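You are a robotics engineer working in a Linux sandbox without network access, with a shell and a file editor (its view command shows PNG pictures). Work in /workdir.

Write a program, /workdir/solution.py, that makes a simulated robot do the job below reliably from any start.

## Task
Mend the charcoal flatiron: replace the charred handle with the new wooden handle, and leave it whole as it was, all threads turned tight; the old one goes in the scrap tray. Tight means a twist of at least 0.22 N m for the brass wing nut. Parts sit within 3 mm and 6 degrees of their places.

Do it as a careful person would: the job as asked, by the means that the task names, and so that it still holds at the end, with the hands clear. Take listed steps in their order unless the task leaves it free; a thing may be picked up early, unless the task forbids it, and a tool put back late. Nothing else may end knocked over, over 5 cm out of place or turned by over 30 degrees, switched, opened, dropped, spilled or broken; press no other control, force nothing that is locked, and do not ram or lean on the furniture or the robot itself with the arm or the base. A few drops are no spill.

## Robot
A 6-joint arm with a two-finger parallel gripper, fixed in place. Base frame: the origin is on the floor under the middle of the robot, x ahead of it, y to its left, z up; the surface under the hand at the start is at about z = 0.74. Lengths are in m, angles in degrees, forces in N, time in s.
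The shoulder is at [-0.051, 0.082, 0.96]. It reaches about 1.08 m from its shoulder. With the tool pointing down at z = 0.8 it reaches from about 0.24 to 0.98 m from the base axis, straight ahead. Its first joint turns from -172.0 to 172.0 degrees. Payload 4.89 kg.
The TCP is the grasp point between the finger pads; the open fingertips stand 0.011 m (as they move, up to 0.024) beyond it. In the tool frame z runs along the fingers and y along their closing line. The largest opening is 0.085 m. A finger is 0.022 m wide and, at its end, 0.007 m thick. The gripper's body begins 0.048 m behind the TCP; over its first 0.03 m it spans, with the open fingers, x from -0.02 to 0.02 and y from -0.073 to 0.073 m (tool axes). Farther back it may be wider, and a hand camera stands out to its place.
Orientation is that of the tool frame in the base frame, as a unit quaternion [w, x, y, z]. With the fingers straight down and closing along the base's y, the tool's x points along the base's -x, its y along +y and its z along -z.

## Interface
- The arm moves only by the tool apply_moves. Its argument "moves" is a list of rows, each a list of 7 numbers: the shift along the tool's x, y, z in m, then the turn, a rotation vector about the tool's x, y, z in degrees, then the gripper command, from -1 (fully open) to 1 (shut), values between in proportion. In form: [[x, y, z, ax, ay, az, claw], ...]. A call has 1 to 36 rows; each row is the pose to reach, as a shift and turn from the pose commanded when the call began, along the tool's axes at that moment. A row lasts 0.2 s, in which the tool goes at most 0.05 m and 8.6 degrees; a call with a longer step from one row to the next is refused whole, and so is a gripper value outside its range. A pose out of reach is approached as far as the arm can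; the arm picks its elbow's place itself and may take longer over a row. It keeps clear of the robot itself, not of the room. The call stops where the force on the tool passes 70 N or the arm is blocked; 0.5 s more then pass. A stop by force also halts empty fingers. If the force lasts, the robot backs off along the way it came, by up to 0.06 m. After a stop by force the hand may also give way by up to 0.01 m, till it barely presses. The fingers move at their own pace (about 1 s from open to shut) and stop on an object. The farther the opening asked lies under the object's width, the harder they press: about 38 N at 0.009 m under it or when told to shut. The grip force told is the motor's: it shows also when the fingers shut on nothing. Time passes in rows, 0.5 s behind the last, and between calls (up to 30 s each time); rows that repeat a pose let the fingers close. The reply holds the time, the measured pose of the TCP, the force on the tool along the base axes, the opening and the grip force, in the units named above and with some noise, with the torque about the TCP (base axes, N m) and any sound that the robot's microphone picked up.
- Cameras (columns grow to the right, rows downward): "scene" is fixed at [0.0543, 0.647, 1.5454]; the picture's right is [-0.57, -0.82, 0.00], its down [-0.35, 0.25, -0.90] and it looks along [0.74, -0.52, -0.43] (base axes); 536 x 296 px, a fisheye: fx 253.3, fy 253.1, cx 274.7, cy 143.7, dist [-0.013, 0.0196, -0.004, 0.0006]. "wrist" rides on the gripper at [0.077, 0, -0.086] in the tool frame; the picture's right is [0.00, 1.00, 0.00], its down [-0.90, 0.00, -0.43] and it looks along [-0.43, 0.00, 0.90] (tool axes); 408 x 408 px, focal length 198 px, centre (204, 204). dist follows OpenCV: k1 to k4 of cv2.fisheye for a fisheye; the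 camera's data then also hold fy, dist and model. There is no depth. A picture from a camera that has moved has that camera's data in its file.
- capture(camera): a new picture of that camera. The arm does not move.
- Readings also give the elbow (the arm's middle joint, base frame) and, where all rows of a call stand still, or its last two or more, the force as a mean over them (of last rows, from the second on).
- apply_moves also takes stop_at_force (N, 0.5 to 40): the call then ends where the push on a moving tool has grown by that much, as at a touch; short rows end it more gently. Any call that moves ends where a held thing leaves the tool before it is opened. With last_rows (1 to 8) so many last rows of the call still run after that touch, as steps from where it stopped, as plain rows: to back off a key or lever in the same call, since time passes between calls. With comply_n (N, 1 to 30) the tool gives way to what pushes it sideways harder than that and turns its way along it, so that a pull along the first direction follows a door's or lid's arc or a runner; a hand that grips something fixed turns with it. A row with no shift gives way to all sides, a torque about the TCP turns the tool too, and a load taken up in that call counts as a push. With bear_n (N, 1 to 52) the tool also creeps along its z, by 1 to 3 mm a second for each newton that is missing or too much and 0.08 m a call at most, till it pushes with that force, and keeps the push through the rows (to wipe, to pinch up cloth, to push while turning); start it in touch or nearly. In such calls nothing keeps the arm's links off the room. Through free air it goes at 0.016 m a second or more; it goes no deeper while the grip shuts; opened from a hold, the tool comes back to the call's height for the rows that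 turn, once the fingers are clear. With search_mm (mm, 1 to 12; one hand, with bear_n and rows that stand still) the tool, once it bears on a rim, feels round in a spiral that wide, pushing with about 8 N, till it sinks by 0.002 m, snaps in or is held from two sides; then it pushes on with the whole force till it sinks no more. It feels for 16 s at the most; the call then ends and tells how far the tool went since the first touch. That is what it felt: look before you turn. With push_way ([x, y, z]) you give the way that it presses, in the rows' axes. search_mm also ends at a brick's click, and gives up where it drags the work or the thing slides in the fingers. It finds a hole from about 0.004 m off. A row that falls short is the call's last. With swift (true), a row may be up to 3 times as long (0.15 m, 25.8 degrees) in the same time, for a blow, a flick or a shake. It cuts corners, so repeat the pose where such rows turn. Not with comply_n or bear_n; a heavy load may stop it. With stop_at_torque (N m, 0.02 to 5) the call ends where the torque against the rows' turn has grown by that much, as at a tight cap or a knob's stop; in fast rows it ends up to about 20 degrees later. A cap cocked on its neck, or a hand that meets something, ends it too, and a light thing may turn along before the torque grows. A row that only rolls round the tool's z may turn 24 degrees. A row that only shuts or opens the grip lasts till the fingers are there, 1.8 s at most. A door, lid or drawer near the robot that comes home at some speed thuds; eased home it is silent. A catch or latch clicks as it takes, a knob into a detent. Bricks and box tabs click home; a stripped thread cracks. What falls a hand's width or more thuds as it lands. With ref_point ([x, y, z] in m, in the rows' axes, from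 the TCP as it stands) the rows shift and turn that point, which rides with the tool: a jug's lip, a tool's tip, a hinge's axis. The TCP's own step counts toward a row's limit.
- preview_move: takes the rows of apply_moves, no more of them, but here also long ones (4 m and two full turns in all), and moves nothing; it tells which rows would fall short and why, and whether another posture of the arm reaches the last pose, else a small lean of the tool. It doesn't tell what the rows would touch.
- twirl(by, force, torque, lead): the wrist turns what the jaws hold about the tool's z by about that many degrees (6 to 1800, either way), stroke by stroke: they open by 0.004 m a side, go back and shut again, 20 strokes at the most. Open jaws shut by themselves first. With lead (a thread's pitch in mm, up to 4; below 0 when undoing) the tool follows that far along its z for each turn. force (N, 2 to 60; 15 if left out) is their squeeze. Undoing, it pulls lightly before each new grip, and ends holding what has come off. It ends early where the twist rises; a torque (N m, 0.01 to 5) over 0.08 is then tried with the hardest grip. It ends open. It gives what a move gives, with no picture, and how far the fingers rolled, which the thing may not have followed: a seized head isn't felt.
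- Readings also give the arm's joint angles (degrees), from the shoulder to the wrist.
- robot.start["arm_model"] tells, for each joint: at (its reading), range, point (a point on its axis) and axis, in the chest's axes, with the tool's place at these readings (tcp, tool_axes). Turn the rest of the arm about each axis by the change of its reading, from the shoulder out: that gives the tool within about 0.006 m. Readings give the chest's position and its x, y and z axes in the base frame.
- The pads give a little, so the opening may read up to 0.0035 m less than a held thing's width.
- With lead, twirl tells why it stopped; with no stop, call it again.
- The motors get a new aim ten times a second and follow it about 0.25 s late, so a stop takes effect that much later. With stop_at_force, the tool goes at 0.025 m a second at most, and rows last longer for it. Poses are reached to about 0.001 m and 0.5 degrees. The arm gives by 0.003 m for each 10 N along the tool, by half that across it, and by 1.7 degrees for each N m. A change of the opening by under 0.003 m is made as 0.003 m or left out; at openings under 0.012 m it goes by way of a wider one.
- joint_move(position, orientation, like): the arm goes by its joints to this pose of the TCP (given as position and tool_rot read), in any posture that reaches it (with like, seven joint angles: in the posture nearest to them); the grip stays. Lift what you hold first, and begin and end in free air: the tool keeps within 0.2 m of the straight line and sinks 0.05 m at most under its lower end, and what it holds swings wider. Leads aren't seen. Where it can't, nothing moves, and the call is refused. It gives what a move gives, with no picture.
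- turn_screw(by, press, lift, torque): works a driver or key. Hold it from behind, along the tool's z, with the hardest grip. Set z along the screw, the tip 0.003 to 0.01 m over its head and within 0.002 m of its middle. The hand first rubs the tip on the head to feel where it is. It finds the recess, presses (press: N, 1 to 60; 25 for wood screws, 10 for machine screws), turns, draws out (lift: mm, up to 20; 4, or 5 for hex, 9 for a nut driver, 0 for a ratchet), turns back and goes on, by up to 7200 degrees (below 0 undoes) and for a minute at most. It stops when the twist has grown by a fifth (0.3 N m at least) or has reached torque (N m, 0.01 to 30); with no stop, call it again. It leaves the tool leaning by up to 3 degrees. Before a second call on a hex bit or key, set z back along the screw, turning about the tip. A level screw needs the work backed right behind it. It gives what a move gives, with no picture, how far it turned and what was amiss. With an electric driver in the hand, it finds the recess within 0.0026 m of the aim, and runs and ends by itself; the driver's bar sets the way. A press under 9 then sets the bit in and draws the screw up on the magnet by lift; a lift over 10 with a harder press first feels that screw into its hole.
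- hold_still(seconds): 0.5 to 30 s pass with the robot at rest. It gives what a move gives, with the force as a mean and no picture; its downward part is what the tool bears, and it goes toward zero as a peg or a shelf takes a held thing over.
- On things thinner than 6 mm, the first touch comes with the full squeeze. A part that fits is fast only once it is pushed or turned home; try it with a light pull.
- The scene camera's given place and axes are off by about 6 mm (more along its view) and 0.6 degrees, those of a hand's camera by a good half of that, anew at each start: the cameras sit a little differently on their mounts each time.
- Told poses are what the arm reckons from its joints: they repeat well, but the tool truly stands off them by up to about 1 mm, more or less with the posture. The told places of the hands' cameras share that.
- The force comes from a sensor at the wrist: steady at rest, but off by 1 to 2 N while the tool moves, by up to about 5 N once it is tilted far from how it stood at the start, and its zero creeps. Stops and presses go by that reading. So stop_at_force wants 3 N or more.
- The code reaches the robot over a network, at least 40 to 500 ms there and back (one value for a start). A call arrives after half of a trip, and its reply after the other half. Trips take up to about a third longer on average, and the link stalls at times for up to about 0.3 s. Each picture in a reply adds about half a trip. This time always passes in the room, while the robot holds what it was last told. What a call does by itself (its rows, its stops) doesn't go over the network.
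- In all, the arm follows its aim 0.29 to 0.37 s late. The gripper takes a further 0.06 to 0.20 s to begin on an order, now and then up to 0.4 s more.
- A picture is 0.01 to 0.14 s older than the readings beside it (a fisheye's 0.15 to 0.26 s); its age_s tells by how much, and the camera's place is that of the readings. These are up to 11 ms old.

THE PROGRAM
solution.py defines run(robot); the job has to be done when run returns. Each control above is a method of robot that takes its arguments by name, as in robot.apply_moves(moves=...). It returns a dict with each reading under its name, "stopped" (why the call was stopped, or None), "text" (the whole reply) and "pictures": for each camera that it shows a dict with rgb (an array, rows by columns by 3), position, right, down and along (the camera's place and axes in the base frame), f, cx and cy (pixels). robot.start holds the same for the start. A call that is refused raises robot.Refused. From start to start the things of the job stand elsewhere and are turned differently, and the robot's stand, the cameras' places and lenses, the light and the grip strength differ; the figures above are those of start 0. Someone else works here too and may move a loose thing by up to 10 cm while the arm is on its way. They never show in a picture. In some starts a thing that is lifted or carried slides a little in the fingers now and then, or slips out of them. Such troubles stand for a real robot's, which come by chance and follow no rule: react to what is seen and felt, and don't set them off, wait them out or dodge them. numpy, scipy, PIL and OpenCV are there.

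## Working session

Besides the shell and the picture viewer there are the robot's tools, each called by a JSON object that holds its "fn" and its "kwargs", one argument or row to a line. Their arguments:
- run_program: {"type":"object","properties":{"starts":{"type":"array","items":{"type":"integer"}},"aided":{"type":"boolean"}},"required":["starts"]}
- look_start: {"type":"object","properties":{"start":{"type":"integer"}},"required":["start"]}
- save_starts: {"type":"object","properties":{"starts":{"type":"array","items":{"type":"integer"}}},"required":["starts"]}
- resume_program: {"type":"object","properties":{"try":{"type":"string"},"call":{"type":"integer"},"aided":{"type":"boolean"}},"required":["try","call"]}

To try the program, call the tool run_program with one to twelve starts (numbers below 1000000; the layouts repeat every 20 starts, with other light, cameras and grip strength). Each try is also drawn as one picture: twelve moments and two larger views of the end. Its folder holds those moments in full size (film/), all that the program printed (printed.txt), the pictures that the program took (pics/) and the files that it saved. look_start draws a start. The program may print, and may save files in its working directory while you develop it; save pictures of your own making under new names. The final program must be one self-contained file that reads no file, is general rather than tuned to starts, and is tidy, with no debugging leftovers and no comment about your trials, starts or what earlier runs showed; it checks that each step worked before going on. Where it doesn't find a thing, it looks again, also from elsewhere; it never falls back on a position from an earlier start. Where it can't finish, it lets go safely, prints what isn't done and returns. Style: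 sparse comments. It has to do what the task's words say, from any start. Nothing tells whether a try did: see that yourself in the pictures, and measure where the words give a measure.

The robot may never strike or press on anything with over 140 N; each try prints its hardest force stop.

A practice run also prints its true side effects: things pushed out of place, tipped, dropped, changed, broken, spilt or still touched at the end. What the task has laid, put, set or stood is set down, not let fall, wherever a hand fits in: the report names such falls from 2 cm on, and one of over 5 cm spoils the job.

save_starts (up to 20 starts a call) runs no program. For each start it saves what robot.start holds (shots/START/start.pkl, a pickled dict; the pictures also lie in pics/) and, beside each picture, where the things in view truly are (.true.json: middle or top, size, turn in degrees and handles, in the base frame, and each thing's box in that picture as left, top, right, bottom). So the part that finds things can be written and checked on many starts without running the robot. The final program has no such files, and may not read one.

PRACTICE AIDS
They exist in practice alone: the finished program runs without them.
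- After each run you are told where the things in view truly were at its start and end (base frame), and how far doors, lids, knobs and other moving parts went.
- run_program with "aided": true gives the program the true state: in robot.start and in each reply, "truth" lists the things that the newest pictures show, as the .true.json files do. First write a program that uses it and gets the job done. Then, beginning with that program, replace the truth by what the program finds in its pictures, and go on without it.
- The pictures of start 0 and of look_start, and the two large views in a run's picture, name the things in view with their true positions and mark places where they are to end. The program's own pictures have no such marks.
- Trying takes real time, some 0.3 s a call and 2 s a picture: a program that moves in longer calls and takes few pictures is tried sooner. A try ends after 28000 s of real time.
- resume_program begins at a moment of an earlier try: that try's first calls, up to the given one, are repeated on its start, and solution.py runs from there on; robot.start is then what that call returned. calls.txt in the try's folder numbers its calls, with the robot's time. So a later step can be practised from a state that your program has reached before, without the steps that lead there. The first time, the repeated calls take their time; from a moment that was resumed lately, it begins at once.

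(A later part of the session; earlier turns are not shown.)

{"fn": "run_program", "kwargs": {
  "starts": [0,1,6,7],
  "aided": true
}}

```text
start 0: the program ran to its end; ended at 42 s after 29 calls; force stops 0; side effects: none; picture: runs/008_start0/film.png
truly, at the start (base frame, m): new wooden handle middle [0.13, 0.685, 0.762], turned 159.0 degrees; brass wing nut middle [0.358, 0.655, 0.897], turned 0.0 degrees; brass wing nut middle [0.494, 0.655, 0.897], turned 0.0 degrees; charred handle middle [0.426, 0.655, 0.882], turned 0.0 degrees; scrap top [0.655, 0.65, 0.756], turned 0.0 degrees; charcoal flatiron middle [0.413, 0.655, 0.823], turned 0.0 degrees
truly, at the end (base frame, m): new wooden handle middle [0.13, 0.685, 0.762], turned 159.0 degrees; brass wing nut middle [0.358, 0.655, 0.897], turned 0.0 degrees; brass wing nut middle [0.494, 0.655, 0.897], turned 0.0 degrees; charred handle middle [0.426, 0.655, 0.882], turned 0.0 degrees; charcoal flatiron middle [0.413, 0.655, 0.823], turned 0.0 degrees; teal work board middle [0.42, 0.645, 0.746], turned 0.0 degrees; scrap tray middle [0.655, 0.65, 0.764], turned 0.0 degrees
[50.5, 37.1, 0.0, 67.2, 104.8, 90.0, 50.1]
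rel [-0.2  0.   0. ] moved [0. 0. 0.] err [0.1 0.  0.1] [50.5, 37.1, 0.0, 67.2, 104.8, 90.0, 50.1]
rel [-0.2  0.   0. ] moved [-0.8  0.4  0. ] err [-0.5  0.4  0.1] [50.6, 37.2, 0.0, 67.1, 104.8, 90.0, 50.2]
rel [-0.2  0.   0. ] moved [0.1 0.  0. ] err [-0.2  0.4  0.1] [50.6, 37.1, 0.0, 67.1, 104.8, 90.0, 50.2]
rel [-0.2  0.   0. ] moved [0. 0. 0.] err [-0.   0.4  0.1] [50.6, 37.2, 0.0, 67.1, 104.8, 90.0, 50.2]
rel [-0.2  0.   0. ] moved [0. 0. 0.] err [0.2 0.4 0.1] [50.6, 37.2, 0.0, 67.1, 104.8, 90.0, 50.2]
rel [0.2 0.  0. ] moved [0. 0. 0.] err [-0.   0.4  0.1] [50.6, 37.1, 0.0, 67.1, 104.8, 90.0, 50.2]
rel [0.2 0.  0. ] moved [0. 0. 0.] err [-0.2  0.4  0.1] [50.6, 37.2, 0.0, 67.1, 104.8, 90.0, 50.2]
rel [0.2 0.  0. ] moved [0. 0. 0.] err [-0.4  0.4  0.1] [50.6, 37.2, 0.0, 67.1, 104.8, 90.0, 50.2]
rel [0.2 0.  0. ] moved [0. 0. 0.] err [-0.6  0.4  0.1] [50.6, 37.2, 0.0, 67.1, 104.8, 90.0, 50.2]
rel [0.2 0.  0. ] moved [ 0.7 -0.5 -0.2] err [-0.1 -0.1 -0.1] [50.5, 37.1, 0.0, 67.2, 104.8, 90.0, 50.1]
rel [0. 0. 0.] moved [0. 0. 0.] err [-0.1 -0.1 -0.1] [50.5, 37.1, 0.0, 67.2, 104.8, 90.0, 50.1]
rel [0. 1. 0.] moved [-0.1  1.5  0.2] err [-0.2  0.4  0.1] [50.6, 37.3, 0.0, 66.9, 104.7, 90.0, 50.2]
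rel [ 0. -1.  0.] moved [ 0.2 -1.1 -0.1] err [0.  0.3 0. ] [50.5, 37.2, 0.0, 67.1, 104.7, 90.0, 50.1]
rel [0. 1. 0.] moved [-0.5  1.1  0.2] err [-0.5  0.4  0.2] [50.6, 37.3, 0.0, 66.9, 104.6, 90.0, 50.2]
rel [ 0. -1.  0.] moved [ 0.2 -1.3 -0.1] err [-0.3  0.1  0.1] [50.5, 37.2, 0.0, 67.1, 104.7, 90.0, 50.1]
rel [ 0.  0. -5.] moved [ 0.   0.1 -5.2] err [-0.3  0.2 -0.1] [50.5, 37.4, 0.0, 67.6, 105.4, 90.0, 50.1]
rel [ 0.  0. -5.] moved [-0.2  0.2 -5.2] err [-0.5  0.4 -0.3] [50.5, 37.6, 0.0, 68.0, 106.0, 90.0, 50.1]
rel [ 0.  0. -5.] moved [ 0.2  0.1 -4.5] err [-0.3  0.5  0.2] [50.5, 37.7, 0.0, 68.4, 106.6, 90.0, 50.1]
rel [0. 0. 5.] moved [-0.3 -0.3  4.9] err [-0.6  0.2  0.1] [50.5, 37.5, 0.0, 68.0, 106.0, 90.0, 50.1]
rel [0. 0. 5.] moved [-0.2  0.1  5.4] err [-0.8  0.3  0.5] [50.5, 37.3, 0.0, 67.6, 105.3, 90.0, 50.1]
rel [0. 0. 5.] moved [ 0.1 -0.2  4.3] err [-0.7  0.1 -0.2] [50.5, 37.2, 0.0, 67.2, 104.8, 90.0, 50.1]
rel [ 0.  0. -5.] moved [ 0.   0.1 -4.5] err [-0.7  0.2  0.3] [50.6, 37.3, 0.0, 67.6, 105.3, 90.0, 50.1]
rel [ 0.  0. -5.] moved [-0.2 -0.1 -4.8] err [-0.9  0.1  0.5] [50.6, 37.5, 0.0, 68.0, 106.0, 90.0, 50.1]
rel [ 0.  0. -5.] moved [ 0.1  0.3 -5.2] err [-0.8  0.4  0.3] [50.6, 37.7, 0.0, 68.5, 106.6, 90.0, 50.1]

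start 1: the program ran to its end; ended at 39 s after 29 calls; force stops 0; side effects: none; picture: runs/008_start1/film.png
truly, at the start (base frame, m): new wooden handle middle [0.143, -0.736, 0.762], turned -45.0 degrees; charred handle middle [0.376, -0.645, 0.882], turned 0.0 degrees; scrap top [0.605, -0.65, 0.756], turned 0.0 degrees
truly, at the end (base frame, m): new wooden handle middle [0.143, -0.736, 0.762], turned -45.0 degrees; brass wing nut middle [0.308, -0.645, 0.897], turned 0.0 degrees; brass wing nut middle [0.444, -0.645, 0.897], turned 0.0 degrees; charred handle middle [0.376, -0.645, 0.882], turned 0.0 degrees; scrap top [0.605, -0.65, 0.756], turned 0.0 degrees; charcoal flatiron middle [0.362, -0.645, 0.823], turned 0.0 degrees; teal work board middle [0.37, -0.655, 0.746], turned 0.0 degrees; scrap tray middle [0.605, -0.65, 0.764], turned 0.0 degrees; large gear middle [0.435, -0.44, 0.584], turned 0.0 degrees
90.2, -74.6]
rel [-0.2  0.   0. ] moved [ 0.  -0.1  0. ] err [0.2 0.  0.1] [-74.6, 32.7, 0.0, 74.5, 107.7, 90.2, -74.6]
rel [-0.2  0.   0. ] moved [0. 0. 0.] err [0.4 0.  0.1] [-74.6, 32.7, 0.0, 74.5, 107.7, 90.2, -74.6]
rel [-0.2  0.   0. ] moved [-0.6  0.8  0.1] err [-0.   0.8  0.2] [-74.6, 32.6, 0.0, 74.7, 107.8, 90.2, -74.6]
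rel [-0.2  0.   0. ] moved [ 0.1 -0.1  0.1] err [0.3 0.7 0.3] [-74.6, 32.6, 0.0, 74.7, 107.8, 90.2, -74.6]
rel [-0.2  0.   0. ] moved [0. 0. 0.] err [0.5 0.7 0.3] [-74.6, 32.6, 0.0, 74.7, 107.8, 90.2, -74.6]
rel [0.2 0.  0. ] moved [-0.1  0.   0. ] err [0.2 0.7 0.3] [-74.6, 32.6, 0.0, 74.7, 107.8, 90.2, -74.6]
rel [0.2 0.  0. ] moved [0.1 0.  0. ] err [0.1 0.7 0.3] [-74.6, 32.6, 0.0, 74.7, 107.8, 90.2, -74.6]
rel [0.2 0.  0. ] moved [0. 0. 0.] err [-0.1  0.7  0.3] [-74.6, 32.6, 0.0, 74.7, 107.8, 90.2, -74.6]
rel [0.2 0.  0. ] moved [ 0.5 -0.6 -0.1] err [0.2 0.1 0.2] [-74.6, 32.7, 0.0, 74.5, 107.7, 90.2, -74.6]
rel [0.2 0.  0. ] moved [ 0.   0.  -0.1] err [0.  0.1 0.1] [-74.6, 32.7, 0.0, 74.5, 107.7, 90.2, -74.6]
rel [0. 0. 0.] moved [0. 0. 0.] err [0.  0.1 0.1] [-74.6, 32.7, 0.0, 74.5, 107.7, 90.2, -74.6]
rel [0. 1. 0.] moved [0.1 1.3 0.1] err [0.1 0.4 0.2] [-74.5, 32.6, 0.0, 74.8, 107.8, 90.2, -74.6]
rel [ 0. -1.  0.] moved [-0.2 -1.3  0.3] err [-0.1  0.1  0.5] [-74.6, 32.7, 0.0, 74.5, 107.7, 90.2, -74.6]
rel [0. 1. 0.] moved [ 0.2  1.5 -0.3] err [0.1 0.6 0.2] [-74.5, 32.5, 0.0, 74.8, 107.8, 90.2, -74.6]
rel [ 0. -1.  0.] moved [ 0.  -1.6 -0.2] err [0.1 0.  0. ] [-74.6, 32.7, 0.0, 74.5, 107.7, 90.2, -74.6]
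rel [ 0.  0. -5.] moved [ 0.1  0.2 -4.8] err [0.2 0.2 0.2] [-74.6, 32.9, 0.0, 74.9, 108.3, 90.2, -74.6]
rel [ 0.  0. -5.] moved [-0.3 -0.1 -5. ] err [-0.1  0.1  0.2] [-74.6, 33.2, 0.0, 75.3, 109.0, 90.2, -74.6]
rel [ 0.  0. -5.] moved [ 0.  -0.1 -5.4] err [-0.1  0.  -0.2] [-74.6, 33.4, 0.0, 75.7, 109.6, 90.2, -74.6]
rel [0. 0. 5.] moved [-0.1 -0.1  5.2] err [-0.2 -0.1  0. ] [-74.6, 33.2, 0.0, 75.4, 109.0, 90.2, -74.6]
rel [0. 0. 5.] moved [0.  0.2 5. ] err [-0.2  0.1  0. ] [-74.6, 32.9, 0.0, 74.9, 108.3, 90.2, -74.6]
rel [0. 0. 5.] moved [0.1 0.1 4.7] err [-0.1  0.2 -0.3] [-74.6, 32.7, 0.0, 74.5, 107.7, 90.2, -74.6]
rel [ 0.  0. -5.] moved [-0.2  0.1 -5. ] err [-0.3  0.3 -0.3] [-74.6, 32.9, 0.0, 75.0, 108.4, 90.2, -74.6]
rel [ 0.  0. -5.] moved [ 0.3 -0.2 -4.7] err [0.  0.1 0. ] [-74.6, 33.2, 0.0, 75.4, 109.0, 90.2, -74.6]
rel [ 0.  0. -5.] moved [-0.1 -0.2 -4.7] err [-0.1 -0.1  0.3] [-74.6, 33.4, 0.0, 75.7, 109.6, 90.2, -74.6]

start 6: the program ran to its end; ended at 42 s after 29 calls; force stops 0; side effects: none; picture: runs/008_start6/film.png
truly, at the start (base frame, m): new wooden handle middle [0.688, 0.116, 0.762], turned 36.0 degrees; brass wing nut middle [0.645, 0.308, 0.897], turned 90.0 degrees; brass wing nut middle [0.645, 0.444, 0.897], turned 90.0 degrees; charred handle middle [0.645, 0.376, 0.882], turned 90.0 degrees; scrap top [0.65, 0.605, 0.756], turned 90.0 degrees
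truly, at the end (base frame, m): new wooden handle middle [0.688, 0.116, 0.762], turned 36.0 degrees; brass wing nut middle [0.645, 0.308, 0.897], turned 90.0 degrees; brass wing nut middle [0.645, 0.444, 0.897], turned 90.0 degrees; charred handle middle [0.645, 0.376, 0.882], turned 90.0 degrees; scrap top [0.65, 0.605, 0.756], turned 90.0 degrees; charcoal flatiron middle [0.645, 0.362, 0.823], turned 90.0 degrees; teal work board middle [0.655, 0.37, 0.746], turned 90.0 degrees; scrap tray middle [0.65, 0.605, 0.764], turned 90.0 degrees
109.0, 90.0, 21.6]
rel [-0.2  0.   0. ] moved [ 0.   0.  -0.1] err [ 0.  -0.1  0. ] [21.6, 29.8, 0.0, 79.1, 109.0, 90.0, 21.6]
rel [-0.2  0.   0. ] moved [0.  0.  0.1] err [ 0.2 -0.1  0.1] [21.6, 29.8, 0.0, 79.1, 109.0, 90.0, 21.6]
rel [-0.2  0.   0. ] moved [-0.9 -0.1  0.3] err [-0.5 -0.2  0.4] [21.7, 29.7, 0.0, 79.3, 109.0, 90.0, 21.6]
rel [-0.2  0.   0. ] moved [0.1 0.  0. ] err [-0.2 -0.2  0.4] [21.7, 29.7, 0.0, 79.3, 109.0, 90.0, 21.6]
rel [-0.2  0.   0. ] moved [-0.1  0.   0. ] err [-0.1 -0.2  0.4] [21.7, 29.7, 0.0, 79.3, 109.0, 90.0, 21.6]
rel [0.2 0.  0. ] moved [0.1 0.  0. ] err [-0.2 -0.2  0.4] [21.7, 29.7, 0.0, 79.3, 109.0, 90.0, 21.6]
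rel [0.2 0.  0. ] moved [0. 0. 0.] err [-0.4 -0.2  0.4] [21.7, 29.7, 0.0, 79.3, 109.0, 90.0, 21.6]
rel [0.2 0.  0. ] moved [0. 0. 0.] err [-0.6 -0.2  0.4] [21.7, 29.7, 0.0, 79.3, 109.0, 90.0, 21.6]
rel [0.2 0.  0. ] moved [-0.1  0.   0. ] err [-0.9 -0.2  0.4] [21.7, 29.7, 0.0, 79.3, 109.0, 90.0, 21.6]
rel [0.2 0.  0. ] moved [ 1.3 -0.1 -0.3] err [ 0.2 -0.3  0.1] [21.6, 29.8, 0.0, 79.1, 108.9, 90.0, 21.6]
rel [0. 0. 0.] moved [-0.1  0.1  0.1] err [ 0.1 -0.2  0.2] [21.6, 29.8, 0.0, 79.1, 109.0, 90.0, 21.6]
rel [0. 1. 0.] moved [0.1 0.  0. ] err [ 0.2 -1.2  0.2] [21.6, 29.8, 0.0, 79.1, 109.0, 90.0, 21.6]
rel [ 0. -1.  0.] moved [0. 0. 0.] err [ 0.2 -0.2  0.2] [21.6, 29.8, 0.0, 79.1, 109.0, 90.0, 21.6]
rel [0. 1. 0.] moved [-0.1  0.   0. ] err [ 0.1 -1.2  0.2] [21.6, 29.8, 0.0, 79.1, 109.0, 90.0, 21.6]
rel [ 0. -1.  0.] moved [0.1 0.  0. ] err [ 0.2 -0.2  0.2] [21.6, 29.8, 0.0, 79.1, 109.0, 90.0, 21.6]
rel [ 0.  0. -5.] moved [-0.4  0.3 -5.5] err [-0.2  0.1 -0.3] [21.6, 30.1, 0.0, 79.5, 109.6, 90.0, 21.6]
rel [ 0.  0. -5.] moved [ 0.3 -0.2 -5.2] err [ 0.1 -0.1 -0.5] [21.6, 30.3, 0.0, 80.0, 110.3, 90.0, 21.6]
rel [ 0.  0. -5.] moved [-0.1  0.2 -4. ] err [0.  0.1 0.5] [21.6, 30.5, 0.0, 80.3, 110.8, 90.0, 21.6]
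rel [0. 0. 5.] moved [-0.1  0.2  4.5] err [-0.1  0.3  0. ] [21.6, 30.3, 0.0, 79.9, 110.3, 90.0, 21.6]
rel [0. 0. 5.] moved [ 0.1 -1.2  5.7] err [ 0.  -0.9  0.7] [21.6, 30.0, 0.0, 79.6, 109.6, 90.0, 21.5]
rel [0. 0. 5.] moved [-0.2  0.3  3.9] err [-0.2 -0.6 -0.4] [21.6, 29.8, 0.0, 79.2, 109.1, 90.0, 21.5]
rel [ 0.  0. -5.] moved [ 0.1 -0.1 -4.3] err [-0.1 -0.7  0.3] [21.6, 30.0, 0.0, 79.6, 109.6, 90.0, 21.5]
rel [ 0.  0. -5.] moved [-0.1 -0.1 -5.9] err [-0.2 -0.8 -0.6] [21.6, 30.3, 0.0, 80.1, 110.3, 90.0, 21.5]
rel [ 0.  0. -5.] moved [ 0.2  0.  -4.1] err [ 0.  -0.8  0.3] [21.6, 30.5, 0.0, 80.4, 110.9, 90.0, 21.5]

start 7: the program ran to its end; ended at 41 s after 29 calls; force stops 0; side effects: none; picture: runs/008_start7/film.png
truly, at the start (base frame, m): new wooden handle middle [0.297, 0.609, 0.762], turned 76.0 degrees; brass wing nut middle [0.408, 0.705, 0.897], turned 0.0 degrees; brass wing nut middle [0.544, 0.705, 0.897], turned 0.0 degrees; charred handle middle [0.476, 0.705, 0.882], turned 0.0 degrees; scrap top [0.705, 0.7, 0.756], turned 0.0 degrees
truly, at the end (base frame, m): new wooden handle middle [0.297, 0.609, 0.762], turned 76.0 degrees; brass wing nut middle [0.408, 0.705, 0.897], turned 0.0 degrees; brass wing nut middle [0.544, 0.705, 0.897], turned 0.0 degrees; charred handle middle [0.476, 0.705, 0.882], turned 0.0 degrees; scrap top [0.705, 0.7, 0.756], turned 0.0 degrees; charcoal flatiron middle [0.463, 0.705, 0.823], turned 0.0 degrees; teal work board middle [0.47, 0.695, 0.746], turned 0.0 degrees; scrap tray middle [0.705, 0.7, 0.764], turned 0.0 degrees
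.0, 47.3, 95.8, 90.0, 50.1]
rel [-0.2  0.   0. ] moved [-0.1  0.   0. ] err [ 0.2 -0.1  0.2] [50.1, 48.5, 0.0, 47.3, 95.8, 90.0, 50.1]
rel [-0.2  0.   0. ] moved [0.1 0.  0. ] err [ 0.5 -0.1  0.2] [50.1, 48.5, 0.0, 47.3, 95.8, 90.0, 50.1]
rel [-0.2  0.   0. ] moved [-1.6  0.2  0. ] err [-0.9  0.1  0.2] [50.1, 48.3, 0.0, 47.5, 95.9, 90.0, 50.1]
rel [-0.2  0.   0. ] moved [ 0.1 -0.1  0. ] err [-0.6  0.   0.2] [50.1, 48.4, 0.0, 47.5, 95.9, 90.0, 50.1]
rel [-0.2  0.   0. ] moved [0. 0. 0.] err [-0.4  0.   0.2] [50.1, 48.4, 0.0, 47.5, 95.9, 90.0, 50.1]
rel [0.2 0.  0. ] moved [-0.1  0.   0. ] err [-0.7  0.   0.2] [50.1, 48.4, 0.0, 47.5, 95.9, 90.0, 50.1]
rel [0.2 0.  0. ] moved [0.1 0.  0. ] err [-0.8  0.   0.2] [50.1, 48.3, 0.0, 47.5, 95.9, 90.0, 50.1]
rel [0.2 0.  0. ] moved [-0.1  0.   0. ] err [-1.1  0.   0.2] [50.1, 48.4, 0.0, 47.5, 95.9, 90.0, 50.1]
rel [0.2 0.  0. ] moved [ 1.4 -0.1  0. ] err [ 0.1 -0.1  0.2] [50.1, 48.5, 0.0, 47.3, 95.8, 90.0, 50.1]
rel [0.2 0.  0. ] moved [-0.2  0.1  0.1] err [-0.3  0.   0.3] [50.1, 48.4, 0.0, 47.3, 95.8, 90.0, 50.1]
rel [0. 0. 0.] moved [0.1 0.  0. ] err [-0.2  0.   0.3] [50.1, 48.4, 0.0, 47.3, 95.8, 90.0, 50.1]
rel [0. 1. 0.] moved [-0.2  0.9  0.2] err [-0.4 -0.1  0.5] [50.1, 48.6, 0.0, 47.0, 95.6, 90.0, 50.1]
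rel [ 0. -1.  0.] moved [ 0.2 -1.  -0.1] err [-0.2 -0.1  0.4] [50.1, 48.4, 0.0, 47.3, 95.8, 90.0, 50.1]
rel [0. 1. 0.] moved [0.  1.1 0. ] err [-0.2  0.   0.4] [50.1, 48.6, 0.0, 47.0, 95.6, 90.0, 50.1]
rel [ 0. -1.  0.] moved [ 0.  -1.2 -0.2] err [-0.2 -0.2  0.2] [50.1, 48.5, 0.0, 47.3, 95.8, 90.0, 50.1]
rel [ 0.  0. -5.] moved [ 0.   0.2 -4.8] err [-0.2  0.   0.4] [50.1, 48.6, 0.0, 47.9, 96.4, 90.0, 50.1]
rel [ 0.  0. -5.] moved [ 0.  -0.2 -5.3] err [-0.2 -0.2  0.1] [50.1, 48.7, 0.0, 48.4, 97.1, 90.0, 50.1]
rel [ 0.  0. -5.] moved [ 0.1  0.1 -4.6] err [-0.1 -0.1  0.5] [50.1, 48.8, 0.0, 48.9, 97.8, 90.0, 50.1]
rel [0. 0. 5.] moved [-0.3 -0.1  4.6] err [-0.4 -0.2  0.1] [50.1, 48.6, 0.0, 48.5, 97.1, 90.0, 50.1]
rel [0. 0. 5.] moved [0.1 0.1 5.1] err [-0.3 -0.1  0.2] [50.1, 48.5, 0.0, 47.9, 96.5, 90.0, 50.1]
rel [0. 0. 5.] moved [ 0.1 -0.3  5.2] err [-0.2 -0.4  0.4] [50.1, 48.4, 0.0, 47.3, 95.8, 90.0, 50.1]
rel [ 0.  0. -5.] moved [-0.2  0.2 -5. ] err [-0.4 -0.2  0.4] [50.1, 48.5, 0.0, 47.9, 96.5, 90.0, 50.1]
rel [ 0.  0. -5.] moved [ 0.1 -0.1 -4.9] err [-0.3 -0.3  0.5] [50.1, 48.6, 0.0, 48.4, 97.1, 90.0, 50.1]
rel [ 0.  0. -5.] moved [ 0.2  0.2 -5.2] err [-0.1 -0.1  0.3] [50.1, 48.8, 0.0, 48.9, 97.8, 90.0, 50.1]
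```

```bash
cd /workdir; ls -l --time-style=full-iso runs/*/printed.txt | tail -4 | cut -c30-; cat runs/008*/printed.txt runs/010*/printed.txt | cut -c1-220
```

```text
 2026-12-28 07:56:17.638244386 +0000 runs/008_start0/printed.txt
 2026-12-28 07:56:17.068526842 +0000 runs/008_start1/printed.txt
 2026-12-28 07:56:19.840526928 +0000 runs/008_start6/printed.txt
 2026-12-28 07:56:18.348526881 +0000 runs/008_start7/printed.txt
go     t1.4 p[0.2613, 0.4954, 1.0301] yaw-0.1 lean(-0.0,-0.1) F[-0.1 -0.1  0.8] Mz0.01 o0.0852 g0.0 j7 53.5
go     t3.4 p[0.4255, 0.6556, 1.0096] yaw-0.1 lean(-0.1,-0.2) F[-0.3  0.   0.6] Mz0.0 o0.0852 g0.0 j7 50.7
go     t4.7 p[0.4263, 0.6551, 0.9607] yaw0.5 lean(0.3,0.2) F[-0.2 -0.5  0.6] Mz0.01 o0.0852 g0.0 j7 50.1
rel [0. 0. 0.] moved [-0.1  0.   0.1] err [-0.1  0.   0.1] [50.5, 37.1, 0.0, 67.2, 104.8, 90.0, 50.1]
rel [0. 0. 0.] moved [0. 0. 0.] err [-0.1  0.   0.1] [50.5, 37.1, 0.0, 67.2, 104.8, 90.0, 50.1]
rel [-0.2  0.   0. ] moved [0. 0. 0.] err [0.1 0.  0.1] [50.5, 37.1, 0.0, 67.2, 104.8, 90.0, 50.1]
rel [-0.2  0.   0. ] moved [-0.8  0.4  0. ] err [-0.5  0.4  0.1] [50.6, 37.2, 0.0, 67.1, 104.8, 90.0, 50.2]
rel [-0.2  0.   0. ] moved [0.1 0.  0. ] err [-0.2  0.4  0.1] [50.6, 37.1, 0.0, 67.1, 104.8, 90.0, 50.2]
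rel [-0.2  0.   0. ] moved [0. 0. 0.] err [-0.   0.4  0.1] [50.6, 37.2, 0.0, 67.1, 104.8, 90.0, 50.2]
rel [-0.2  0.   0. ] moved [0. 0. 0.] err [0.2 0.4 0.1] [50.6, 37.2, 0.0, 67.1, 104.8, 90.0, 50.2]
rel [0.2 0.  0. ] moved [0. 0. 0.] err [-0.   0.4  0.1] [50.6, 37.1, 0.0, 67.1, 104.8, 90.0, 50.2]
rel [0.2 0.  0. ] moved [0. 0. 0.] err [-0.2  0.4  0.1] [50.6, 37.2, 0.0, 67.1, 104.8, 90.0, 50.2]
rel [0.2 0.  0. ] moved [0. 0. 0.] err [-0.4  0.4  0.1] [50.6, 37.2, 0.0, 67.1, 104.8, 90.0, 50.2]
rel [0.2 0.  0. ] moved [0. 0. 0.] err [-0.6  0.4  0.1] [50.6, 37.2, 0.0, 67.1, 104.8, 90.0, 50.2]
rel [0.2 0.  0. ] moved [ 0.7 -0.5 -0.2] err [-0.1 -0.1 -0.1] [50.5, 37.1, 0.0, 67.2, 104.8, 90.0, 50.1]
rel [0. 0. 0.] moved [0. 0. 0.] err [-0.1 -0.1 -0.1] [50.5, 37.1, 0.0, 67.2, 104.8, 90.0, 50.1]
rel [0. 1. 0.] moved [-0.1  1.5  0.2] err [-0.2  0.4  0.1] [50.6, 37.3, 0.0, 66.9, 104.7, 90.0, 50.2]
rel [ 0. -1.  0.] moved [ 0.2 -1.1 -0.1] err [0.  0.3 0. ] [50.5, 37.2, 0.0, 67.1, 104.7, 90.0, 50.1]
rel [0. 1. 0.] moved [-0.5  1.1  0.2] err [-0.5  0.4  0.2] [50.6, 37.3, 0.0, 66.9, 104.6, 90.0, 50.2]
rel [ 0. -1.  0.] moved [ 0.2 -1.3 -0.1] err [-0.3  0.1  0.1] [50.5, 37.2, 0.0, 67.1, 104.7, 90.0, 50.1]
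rel [ 0.  0. -5.] moved [ 0.   0.1 -5.2] err [-0.3  0.2 -0.1] [50.5, 37.4, 0.0, 67.6, 105.4, 90.0, 50.1]
rel [ 0.  0. -5.] moved [-0.2  0.2 -5.2] err [-0.5  0.4 -0.3] [50.5, 37.6, 0.0, 68.0, 106.0, 90.0, 50.1]
rel [ 0.  0. -5.] moved [ 0.2  0.1 -4.5] err [-0.3  0.5  0.2] [50.5, 37.7, 0.0, 68.4, 106.6, 90.0, 50.1]
rel [0. 0. 5.] moved [-0.3 -0.3  4.9] err [-0.6  0.2  0.1] [50.5, 37.5, 0.0, 68.0, 106.0, 90.0, 50.1]
rel [0. 0. 5.] moved [-0.2  0.1  5.4] err [-0.8  0.3  0.5] [50.5, 37.3, 0.0, 67.6, 105.3, 90.0, 50.1]
rel [0. 0. 5.] moved [ 0.1 -0.2  4.3] err [-0.7  0.1 -0.2] [50.5, 37.2, 0.0, 67.2, 104.8, 90.0, 50.1]
rel [ 0.  0. -5.] moved [ 0.   0.1 -4.5] err [-0.7  0.2  0.3] [50.6, 37.3, 0.0, 67.6, 105.3, 90.0, 50.1]
rel [ 0.  0. -5.] moved [-0.2 -0.1 -4.8] err [-0.9  0.1  0.5] [50.6, 37.5, 0.0, 68.0, 106.0, 90.0, 50.1]
rel [ 0.  0. -5.] moved [ 0.1  0.3 -5.2] err [-0.8  0.4  0.3] [50.6, 37.7, 0.0, 68.5, 106.6, 90.0, 50.1]
go     t1.5 p[0.5006, -0.2522, 1.0304] yaw-0.0 lean(0.0,0.1) F[ 0.3 -0.2 -0.5] Mz-0.01 o0.0852 g0.2 j7 -45.1
go     t4.4 p[0.3755, -0.6454, 1.0102] yaw-0.0 lean(0.0,0.2) F[ 0.2 -0.2 -0.3] Mz0.0 o0.0852 g0.2 j7 -74.7
go     t5.5 p[0.3764, -0.6453, 0.9601] yaw-0.0 lean(0.0,-0.3) F[ 0.1 -0.1 -0.1] Mz-0.01 o0.0852 g0.0 j7 -74.6
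rel [0. 0. 0.] moved [0.  0.  0.2] err [0.  0.  0.2] [-74.6, 32.7, 0.0, 74.5, 107.7, 90.2, -74.6]
rel [0. 0. 0.] moved [ 0.   0.1 -0.1] err [0.  0.1 0.1] [-74.6, 32.7, 0.0, 74.5, 107.7, 90.2, -74.6]
rel [-0.2  0.   0. ] moved [ 0.  -0.1  0. ] err [0.2 0.  0.1] [-74.6, 32.7, 0.0, 74.5, 107.7, 90.2, -74.6]
rel [-0.2  0.   0. ] moved [0. 0. 0.] err [0.4 0.  0.1] [-74.6, 32.7, 0.0, 74.5, 107.7, 90.2, -74.6]
rel [-0.2  0.   0. ] moved [-0.6  0.8  0.1] err [-0.   0.8  0.2] [-74.6, 32.6, 0.0, 74.7, 107.8, 90.2, -74.6]
rel [-0.2  0.   0. ] moved [ 0.1 -0.1  0.1] err [0.3 0.7 0.3] [-74.6, 32.6, 0.0, 74.7, 107.8, 90.2, -74.6]
rel [-0.2  0.   0. ] moved [0. 0. 0.] err [0.5 0.7 0.3] [-74.6, 32.6, 0.0, 74.7, 107.8, 90.2, -74.6]
rel [0.2 0.  0. ] moved [-0.1  0.   0. ] err [0.2 0.7 0.3] [-74.6, 32.6, 0.0, 74.7, 107.8, 90.2, -74.6]
rel [0.2 0.  0. ] moved [0.1 0.  0. ] err [0.1 0.7 0.3] [-74.6, 32.6, 0.0, 74.7, 107.8, 90.2, -74.6]
rel [0.2 0.  0. ] moved [0. 0. 0.] err [-0.1  0.7  0.3] [-74.6, 32.6, 0.0, 74.7, 107.8, 90.2, -74.6]
rel [0.2 0.  0. ] moved [ 0.5 -0.6 -0.1] err [0.2 0.1 0.2] [-74.6, 32.7, 0.0, 74.5, 107.7, 90.2, -74.6]
rel [0.2 0.  0. ] moved [ 0.   0.  -0.1] err [0.  0.1 0.1] [-74.6, 32.7, 0.0, 74.5, 107.7, 90.2, -74.6]
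rel [0. 0. 0.] moved [0. 0. 0.] err [0.  0.1 0.1] [-74.6, 32.7, 0.0, 74.5, 107.7, 90.2, -74.6]
rel [0. 1. 0.] moved [0.1 1.3 0.1] err [0.1 0.4 0.2] [-74.5, 32.6, 0.0, 74.8, 107.8, 90.2, -74.6]
rel [ 0. -1.  0.] moved [-0.2 -1.3  0.3] err [-0.1  0.1  0.5] [-74.6, 32.7, 0.0, 74.5, 107.7, 90.2, -74.6]
rel [0. 1. 0.] moved [ 0.2  1.5 -0.3] err [0.1 0.6 0.2] [-74.5, 32.5, 0.0, 74.8, 107.8, 90.2, -74.6]
rel [ 0. -1.  0.] moved [ 0.  -1.6 -0.2] err [0.1 0.  0. ] [-74.6, 32.7, 0.0, 74.5, 107.7, 90.2, -74.6]
rel [ 0.  0. -5.] moved [ 0.1  0.2 -4.8] err [0.2 0.2 0.2] [-74.6, 32.9, 0.0, 74.9, 108.3, 90.2, -74.6]
rel [ 0.  0. -5.] moved [-0.3 -0.1 -5. ] err [-0.1  0.1  0.2] [-74.6, 33.2, 0.0, 75.3, 109.0, 90.2, -74.6]
rel [ 0.  0. -5.] moved [ 0.  -0.1 -5.4] err [-0.1  0.  -0.2] [-74.6, 33.4, 0.0, 75.7, 109.6, 90.2, -74.6]
rel [0. 0. 5.] moved [-0.1 -0.1  5.2] err [-0.2 -0.1  0. ] [-74.6, 33.2, 0.0, 75.4, 109.0, 90.2, -74.6]
rel [0. 0. 5.] moved [0.  0.2 5. ] err [-0.2  0.1  0. ] [-74.6, 32.9, 0.0, 74.9, 108.3, 90.2, -74.6]
rel [0. 0. 5.] moved [0.1 0.1 4.7] err [-0.1  0.2 -0.3] [-74.6, 32.7, 0.0, 74.5, 107.7, 90.2, -74.6]
rel [ 0.  0. -5.] moved [-0.2  0.1 -5. ] err [-0.3  0.3 -0.3] [-74.6, 32.9, 0.0, 75.0, 108.4, 90.2, -74.6]
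rel [ 0.  0. -5.] moved [ 0.3 -0.2 -4.7] err [0.  0.1 0. ] [-74.6, 33.2, 0.0, 75.4, 109.0, 90.2, -74.6]
rel [ 0.  0. -5.] moved [-0.1 -0.2 -4.7] err [-0.1 -0.1  0.3] [-74.6, 33.4, 0.0, 75.7, 109.6, 90.2, -74.6]
go     t1.1 p[0.2789, 0.4166, 1.0302] yaw-0.0 lean(0.0,0.0) F[-0.4  0.3  0.8] Mz0.01 o0.0851 g0.1 j7 45.7
go     t4.0 p[0.6452, 0.3762, 1.0105] yaw-0.0 lean(-0.1,0.0) F[-0.1  0.   0.3] Mz0.01 o0.0851 g0.1 j7 21.6
go     t5.3 p[0.6449, 0.3761, 0.9594] yaw-0.0 lean(0.0,0.0) F[0.3 0.3 1.1] Mz0.01 o0.0851 g0.0 j7 21.6
rel [0. 0. 0.] moved [-0.1 -0.1  0.1] err [-0.1 -0.1  0.1] [21.6, 29.8, 0.0, 79.1, 109.0, 90.0, 21.6]
rel [0. 0. 0.] moved [-0.1  0.   0. ] err [-0.2 -0.1  0.1] [21.6, 29.8, 0.0, 79.1, 109.0, 90.0, 21.6]
rel [-0.2  0.   0. ] moved [ 0.   0.  -0.1] err [ 0.  -0.1  0. ] [21.6, 29.8, 0.0, 79.1, 109.0, 90.0, 21.6]
rel [-0.2  0.   0. ] moved [0.  0.  0.1] err [ 0.2 -0.1  0.1] [21.6, 29.8, 0.0, 79.1, 109.0, 90.0, 21.6]
rel [-0.2  0.   0. ] moved [-0.9 -0.1  0.3] err [-0.5 -0.2  0.4] [21.7, 29.7, 0.0, 79.3, 109.0, 90.0, 21.6]
rel [-0.2  0.   0. ] moved [0.1 0.  0. ] err [-0.2 -0.2  0.4] [21.7, 29.7, 0.0, 79.3, 109.0, 90.0, 21.6]
rel [-0.2  0.   0. ] moved [-0.1  0.   0. ] err [-0.1 -0.2  0.4] [21.7, 29.7, 0.0, 79.3, 109.0, 90.0, 21.6]
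rel [0.2 0.  0. ] moved [0.1 0.  0. ] err [-0.2 -0.2  0.4] [21.7, 29.7, 0.0, 79.3, 109.0, 90.0, 21.6]
rel [0.2 0.  0. ] moved [0. 0. 0.] err [-0.4 -0.2  0.4] [21.7, 29.7, 0.0, 79.3, 109.0, 90.0, 21.6]
rel [0.2 0.  0. ] moved [0. 0. 0.] err [-0.6 -0.2  0.4] [21.7, 29.7, 0.0, 79.3, 109.0, 90.0, 21.6]
rel [0.2 0.  0. ] moved [-0.1  0.   0. ] err [-0.9 -0.2  0.4] [21.7, 29.7, 0.0, 79.3, 109.0, 90.0, 21.6]
rel [0.2 0.  0. ] moved [ 1.3 -0.1 -0.3] err [ 0.2 -0.3  0.1] [21.6, 29.8, 0.0, 79.1, 108.9, 90.0, 21.6]
rel [0. 0. 0.] moved [-0.1  0.1  0.1] err [ 0.1 -0.2  0.2] [21.6, 29.8, 0.0, 79.1, 109.0, 90.0, 21.6]
rel [0. 1. 0.] moved [0.1 0.  0. ] err [ 0.2 -1.2  0.2] [21.6, 29.8, 0.0, 79.1, 109.0, 90.0, 21.6]
rel [ 0. -1.  0.] moved [0. 0. 0.] err [ 0.2 -0.2  0.2] [21.6, 29.8, 0.0, 79.1, 109.0, 90.0, 21.6]
rel [0. 1. 0.] moved [-0.1  0.   0. ] err [ 0.1 -1.2  0.2] [21.6, 29.8, 0.0, 79.1, 109.0, 90.0, 21.6]
rel [ 0. -1.  0.] moved [0.1 0.  0. ] err [ 0.2 -0.2  0.2] [21.6, 29.8, 0.0, 79.1, 109.0, 90.0, 21.6]
rel [ 0.  0. -5.] moved [-0.4  0.3 -5.5] err [-0.2  0.1 -0.3] [21.6, 30.1, 0.0, 79.5, 109.6, 90.0, 21.6]
rel [ 0.  0. -5.] moved [ 0.3 -0.2 -5.2] err [ 0.1 -0.1 -0.5] [21.6, 30.3, 0.0, 80.0, 110.3, 90.0, 21.6]
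rel [ 0.  0. -5.] moved [-0.1  0.2 -4. ] err [0.  0.1 0.5] [21.6, 30.5, 0.0, 80.3, 110.8, 90.0, 21.6]
rel [0. 0. 5.] moved [-0.1  0.2  4.5] err [-0.1  0.3  0. ] [21.6, 30.3, 0.0, 79.9, 110.3, 90.0, 21.6]
rel [0. 0. 5.] moved [ 0.1 -1.2  5.7] err [ 0.  -0.9  0.7] [21.6, 30.0, 0.0, 79.6, 109.6, 90.0, 21.5]
rel [0. 0. 5.] moved [-0.2  0.3  3.9] err [-0.2 -0.6 -0.4] [21.6, 29.8, 0.0, 79.2, 109.1, 90.0, 21.5]
rel [ 0.  0. -5.] moved [ 0.1 -0.1 -4.3] err [-0.1 -0.7  0.3] [21.6, 30.0, 0.0, 79.6, 109.6, 90.0, 21.5]
rel [ 0.  0. -5.] moved [-0.1 -0.1 -5.9] err [-0.2 -0.8 -0.6] [21.6, 30.3, 0.0, 80.1, 110.3, 90.0, 21.5]
rel [ 0.  0. -5.] moved [ 0.2  0.  -4.1] err [ 0.  -0.8  0.3] [21.6, 30.5, 0.0, 80.4, 110.9, 90.0, 21.5]
go     t1.1 p[0.0771, 0.608, 1.03] yaw-0.0 lean(0.0,0.0) F[-0.2  0.1  0.2] Mz0.02 o0.0853 g0.0 j7 75.7
go     t4.1 p[0.4763, 0.7041, 1.0099] yaw-0.0 lean(-0.1,0.0) F[ 0.4  0.1 -0.4] Mz0.01 o0.0853 g0.0 j7 50.0
go     t5.3 p[0.4764, 0.7058, 0.9601] yaw-0.0 lean(0.0,0.0) F[-0.1  0.1 -0.3] Mz0.01 o0.0853 g0.1 j7 50.1
rel [0. 0. 0.] moved [ 0.1 -0.1  0.2] err [ 0.1 -0.1  0.2] [50.1, 48.5, 0.0, 47.3, 95.8, 90.0, 50.1]
rel [0. 0. 0.] moved [0. 0. 0.] err [ 0.1 -0.1  0.2] [50.1, 48.5, 0.0, 47.3, 95.8, 90.0, 50.1]
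rel [-0.2  0.   0. ] moved [-0.1  0.   0. ] err [ 0.2 -0.1  0.2] [50.1, 48.5, 0.0, 47.3, 95.8, 90.0, 50.1]
rel [-0.2  0.   0. ] moved [0.1 0.  0. ] err [ 0.5 -0.1  0.2] [50.1, 48.5, 0.0, 47.3, 95.8, 90.0, 50.1]
rel [-0.2  0.   0. ] moved [-1.6  0.2  0. ] err [-0.9  0.1  0.2] [50.1, 48.3, 0.0, 47.5, 95.9, 90.0, 50.1]
rel [-0.2  0.   0. ] moved [ 0.1 -0.1  0. ] err [-0.6  0.   0.2] [50.1, 48.4, 0.0, 47.5, 95.9, 90.0, 50.1]
rel [-0.2  0.   0. ] moved [0. 0. 0.] err [-0.4  0.   0.2] [50.1, 48.4, 0.0, 47.5, 95.9, 90.0, 50.1]
rel [0.2 0.  0. ] moved [-0.1  0.   0. ] err [-0.7  0.   0.2] [50.1, 48.4, 0.0, 47.5, 95.9, 90.0, 50.1]
rel [0.2 0.  0. ] moved [0.1 0.  0. ] err [-0.8  0.   0.2] [50.1, 48.3, 0.0, 47.5, 95.9, 90.0, 50.1]
rel [0.2 0.  0. ] moved [-0.1  0.   0. ] err [-1.1  0.   0.2] [50.1, 48.4, 0.0, 47.5, 95.9, 90.0, 50.1]
rel [0.2 0.  0. ] moved [ 1.4 -0.1  0. ] err [ 0.1 -0.1  0.2] [50.1, 48.5, 0.0, 47.3, 95.8, 90.0, 50.1]
rel [0.2 0.  0. ] moved [-0.2  0.1  0.1] err [-0.3  0.   0.3] [50.1, 48.4, 0.0, 47.3, 95.8, 90.0, 50.1]
rel [0. 0. 0.] moved [0.1 0.  0. ] err [-0.2  0.   0.3] [50.1, 48.4, 0.0, 47.3, 95.8, 90.0, 50.1]
rel [0. 1. 0.] moved [-0.2  0.9  0.2] err [-0.4 -0.1  0.5] [50.1, 48.6, 0.0, 47.0, 95.6, 90.0, 50.1]
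rel [ 0. -1.  0.] moved [ 0.2 -1.  -0.1] err [-0.2 -0.1  0.4] [50.1, 48.4, 0.0, 47.3, 95.8, 90.0, 50.1]
rel [0. 1. 0.] moved [0.  1.1 0. ] err [-0.2  0.   0.4] [50.1, 48.6, 0.0, 47.0, 95.6, 90.0, 50.1]
rel [ 0. -1.  0.] moved [ 0.  -1.2 -0.2] err [-0.2 -0.2  0.2] [50.1, 48.5, 0.0, 47.3, 95.8, 90.0, 50.1]
rel [ 0.  0. -5.] moved [ 0.   0.2 -4.8] err [-0.2  0.   0.4] [50.1, 48.6, 0.0, 47.9, 96.4, 90.0, 50.1]
rel [ 0.  0. -5.] moved [ 0.  -0.2 -5.3] err [-0.2 -0.2  0.1] [50.1, 48.7, 0.0, 48.4, 97.1, 90.0, 50.1]
rel [ 0.  0. -5.] moved [ 0.1  0.1 -4.6] err [-0.1 -0.1  0.5] [50.1, 48.8, 0.0, 48.9, 97.8, 90.0, 50.1]
rel [0. 0. 5.] moved [-0.3 -0.1  4.6] err [-0.4 -0.2  0.1] [50.1, 48.6, 0.0, 48.5, 97.1, 90.0, 50.1]
rel [0. 0. 5.] moved [0.1 0.1 5.1] err [-0.3 -0.1  0.2] [50.1, 48.5, 0.0, 47.9, 96.5, 90.0, 50.1]
rel [0. 0. 5.] moved [ 0.1 -0.3  5.2] err [-0.2 -0.4  0.4] [50.1, 48.4, 0.0, 47.3, 95.8, 90.0, 50.1]
rel [ 0.  0. -5.] moved [-0.2  0.2 -5. ] err [-0.4 -0.2  0.4] [50.1, 48.5, 0.0, 47.9, 96.5, 90.0, 50.1]
rel [ 0.  0. -5.] moved [ 0.1 -0.1 -4.9] err [-0.3 -0.3  0.5] [50.1, 48.6, 0.0, 48.4, 97.1, 90.0, 50.1]
rel [ 0.  0. -5.] moved [ 0.2  0.2 -5.2] err [-0.1 -0.1  0.3] [50.1, 48.8, 0.0, 48.9, 97.8, 90.0, 50.1]cat: 'runs/010*/printed.txt': No such file or directory
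```

```bash
cd /workdir; cat > lib1.py <<'EOF'
import numpy as np, pickle, cv2
from scipy.spatial.transform import Rotation as Rot

def quat_R(q):
    return Rot.from_quat([q[1], q[2], q[3], q[0]]).as_matrix()
DOWN = np.diag([-1.0, 1.0, -1.0])
UP = np.array([0, 0, 1.0])
def down(yaw, pitch=0.0):
    return Rot.from_euler('z', yaw, degrees=True).as_matrix() @ DOWN @ Rot.from_euler('y', pitch, degrees=True).as_matrix()
def claw(w):
    return float(np.clip(1 - 2 * w / 0.085, -1, 1))
def rotv(v): return Rot.from_rotvec(np.radians(v)).as_matrix()
def unit(yaw): return np.array([np.cos(np.radians(yaw)), np.sin(np.radians(yaw)), 0])

class Arm:
    def __init__(s, robot):
        s.r = robot; s.last = robot.start
        s.g = claw(s.last['opening']) if s.last['grip_force'] < 10 else 1.0
        s.shots = []; s.cp, s.cR = s.p, s.R; s.bias = np.zeros(3); s.truth = {}
    @property
    def p(s): return np.array(s.last['position'])
    @property
    def R(s): return quat_R(s.last['tool_rot'])
    @property
    def F(s): return np.array(s.last.get('mean force', s.last['contact_force'])) - s.bias
    def tare(s): s.bias = s.bias + s.F
    def note(s, tag, r):
        s.last = r
        R = s.R
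        extra = [l[:150] for l in r['text'].split('\n') if l.split(':')[0] not in ('t','position','tool_rot','contact_force','moment','opening','grip_force','joint angles','elbow','chest position','chest axes','mean force',"joints allow a turn about the tool's z of")]
        print(f"{tag:5s} t{r['t']:.0f} p{np.round(s.p*1000,1)} e{np.round((s.p-s.cp)*1000,1)} y{np.degrees(np.arctan2(-R[0,1],R[1,1])):.1f} F{np.round(s.F,1)} Mz{r['moment'][2]} o{r['opening']*1000:.1f} g{r['grip_force']:.0f}", *extra)
        return r
    def rows(s, rows, tag='rows', **kw):
        r = s.r.apply_moves(moves=[[float(v) for v in row] for row in rows], **kw)
        s.g = rows[-1][6]; s.last = r
        if r['stopped'] or 'bear_n' in kw or 'comply_n' in kw:
            d = s.cR @ np.array(rows[-1][:3])
            if r['stopped'] and "row's line" in r['text'] and np.linalg.norm(d) > 0.002:
                d /= np.linalg.norm(d); s.cp = s.cp + d * (d @ (s.p - s.cp))
            else:
                s.cp, s.cR = s.p, s.R
        else:
            s.cp = s.cp + s.cR @ np.array(rows[-1][:3]); s.cR = s.cR @ rotv(rows[-1][3:6])
        return s.note(tag, r)
    def go(s, p=None, R=None, g=None, step=0.04, ang=8.0, hold=0, tag='go', **kw):
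        p = s.cp if p is None else np.array(p, float); R = s.cR if R is None else R
        g = s.g if g is None else g
        d = s.cR.T @ (p - s.cp); rv = np.degrees(Rot.from_matrix(s.cR.T @ R).as_rotvec())
        n = int(max(1, np.ceil(np.linalg.norm(d) / step), np.ceil(np.linalg.norm(rv) / ang)))
        if n + hold > 36:
            r = s.go((p + s.cp) / 2, s.cR @ rotv(rv / 2), g, step, ang, **kw)
            if r['stopped']: return r
            return s.go(p, R, g, step, ang, hold, tag, **kw)
        r = s.rows([[*(d * min(k, n) / n), *(rv * min(k, n) / n), g] for k in range(1, n + 1 + hold)], tag, **kw)
        if not r['stopped'] and np.linalg.norm(d) > 0.03:
            s.cp = s.cp + 0.25 * (s.p - s.cp)
            s.cR = s.cR @ rotv(0.25 * np.degrees(Rot.from_matrix(s.cR.T @ s.R).as_rotvec()))
        return r
    @property
    def yaw(s): return np.degrees(np.arctan2(-s.cR[0, 1], s.cR[1, 1]))
    def j7_for(s, p, yaw):
        x, y = p[0] - 0.06, p[1]
        return np.degrees(np.arctan2(y, x) - np.arcsin(0.1333 / np.hypot(x, y))) - yaw
    def pick_yaw(s, p, yaw, period, j7):
        return min((yaw + period * k for k in range(-4, 5)), key=lambda y: abs(s.j7_for(p, y) - j7))
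    def fly(s, p, yaw, pitch=0, **kw):
        cur = s.last['joint angles'][0] - s.last['joint angles'][6]
        if abs(yaw - cur) > 150:
            s.go((s.cp + p) / 2, down((yaw + cur) / 2), **kw)
        return s.go(p, down(yaw, pitch), **kw)
    def jaws(s, g, hold=2):
        return s.rows([[0, 0, 0, 0, 0, 0, g]] * (1 + hold), 'jaws')
    def shot(s, *names, tag=''):
        r = s.r.capture(camera='wrist')
        s.shots.append(dict(s.last, pictures=r['pictures'], truth=r.get('truth'), tag=tag))
        out = [f"{t['name'][-9:]} {t['centre']} y{t['yaw']} t{t['tilt']} {t['foot_top_z']}" for t in r.get('truth', []) if any(n in t['name'] for n in names)]
        if out: print('    ', ' | '.join(out))
        s.truth = r.get('truth')
        return s.truth
    def near(s, name, p):
        return min((t for t in s.truth if name in t['name']), key=lambda t: np.linalg.norm(np.array(t.get('centre', t.get('top'))) - p))
    def save(s):
        pickle.dump(s.shots, open('shots.pkl', 'wb'))

S, O = claw(0.026), claw(0.047)
def unscrew(a, c, wing):
    yaw0 = a.pick_yaw(c, wing + 90, 180, 75)
    a.fly(np.array([*c[:2], 0.96]), yaw0, g=claw(0.048))
    a.shot()
    a.go([*c[:2], 0.9175], down(yaw0), step=0.02, hold=3); a.tare()
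    a.shot('nut')
    a.jaws(S)
    for k in range(18):
        rows = []
        sh = a.cR.T @ (np.array([*a.F[:2], 0]) * 0.00008)
        x, y = sh[:2]
        if k:
            z, b = 0.0015 + np.clip(-(a.F[2] + 3.5) * 0.00015, -0.001, 0.001), 180
            rows += [[0, 0, z, 0, 0, 0, S], [0, 0, z, 0, 0, 0, O], [x, y, z, 0, 0, 0, O]]
            rows += [[x, y, z, 0, 0, 22.5 * i, O] for i in range(1, 9)]
            rows += [[x, y, z, 0, 0, 180, O]] * 1 + [[x, y, z, 0, 0, 180, S]]
        else:
            z, b = 0, 0
        rows += [[x, y, z - 0.002, 0, 0, b, S]]
        rows += [[x, y, z - 0.002, 0, 0, b - 22.5 * i, S] for i in range(1, 9)]
        rows += [[x, y, z - 0.002, 0, 0, b - 180, S]] * 3
        a.rows(rows, f'st{k}')
        up = 0
        while a.F[2] > -2 and up < 3:
            a.go(a.cp + 0.0015 * UP, hold=3, tag='pull'); up += 1
        if a.F[2] > -2: break
    a.shot('nut')
    a.go(a.cp + 0.02 * UP, step=0.01)
    a.shot('nut')
EOF
cat lib1.py > solution.py; cat >> solution.py <<'EOF'

def run(robot):
    a = Arm(robot); a.truth = robot.start['truth']
    h = a.near('charred', 0); hc = np.array(h['centre']); u = unit(h['yaw']); v = unit(h['yaw'] + 90)
    if v @ hc > 0: v = -v
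    face = np.degrees(np.arctan2(-v[1], -v[0]))
    a.go([*a.p[:2], 1.03], down(0))
    a.fly(np.array([*hc[:2], 1.03]), face); a.shot()
    for sgn in (-1, 1):
        unscrew(a, hc + sgn * 0.068 * u, h['yaw'])
        spot = hc + sgn * 0.05 * u + 0.1 * v
        a.fly(np.array([*spot[:2], 0.95]), face)
        a.go([*spot[:2], 0.79], hold=1); a.shot('nut')
        a.go([*spot[:2], 0.770], step=0.002, stop_at_force=3)
        a.jaws(claw(0.05))
        a.shot('nut')
        a.go([*spot[:2], 0.83]); a.shot()
        a.go([*spot[:2], 0.96])
    a.go([*hc[:2], 0.95], down(face)); a.shot('handle', 'iron')
    a.fly(np.array([*hc[:2], 0.95]), h['yaw']); a.shot()
    a.save()
EOF
```

```text
(no output)
```

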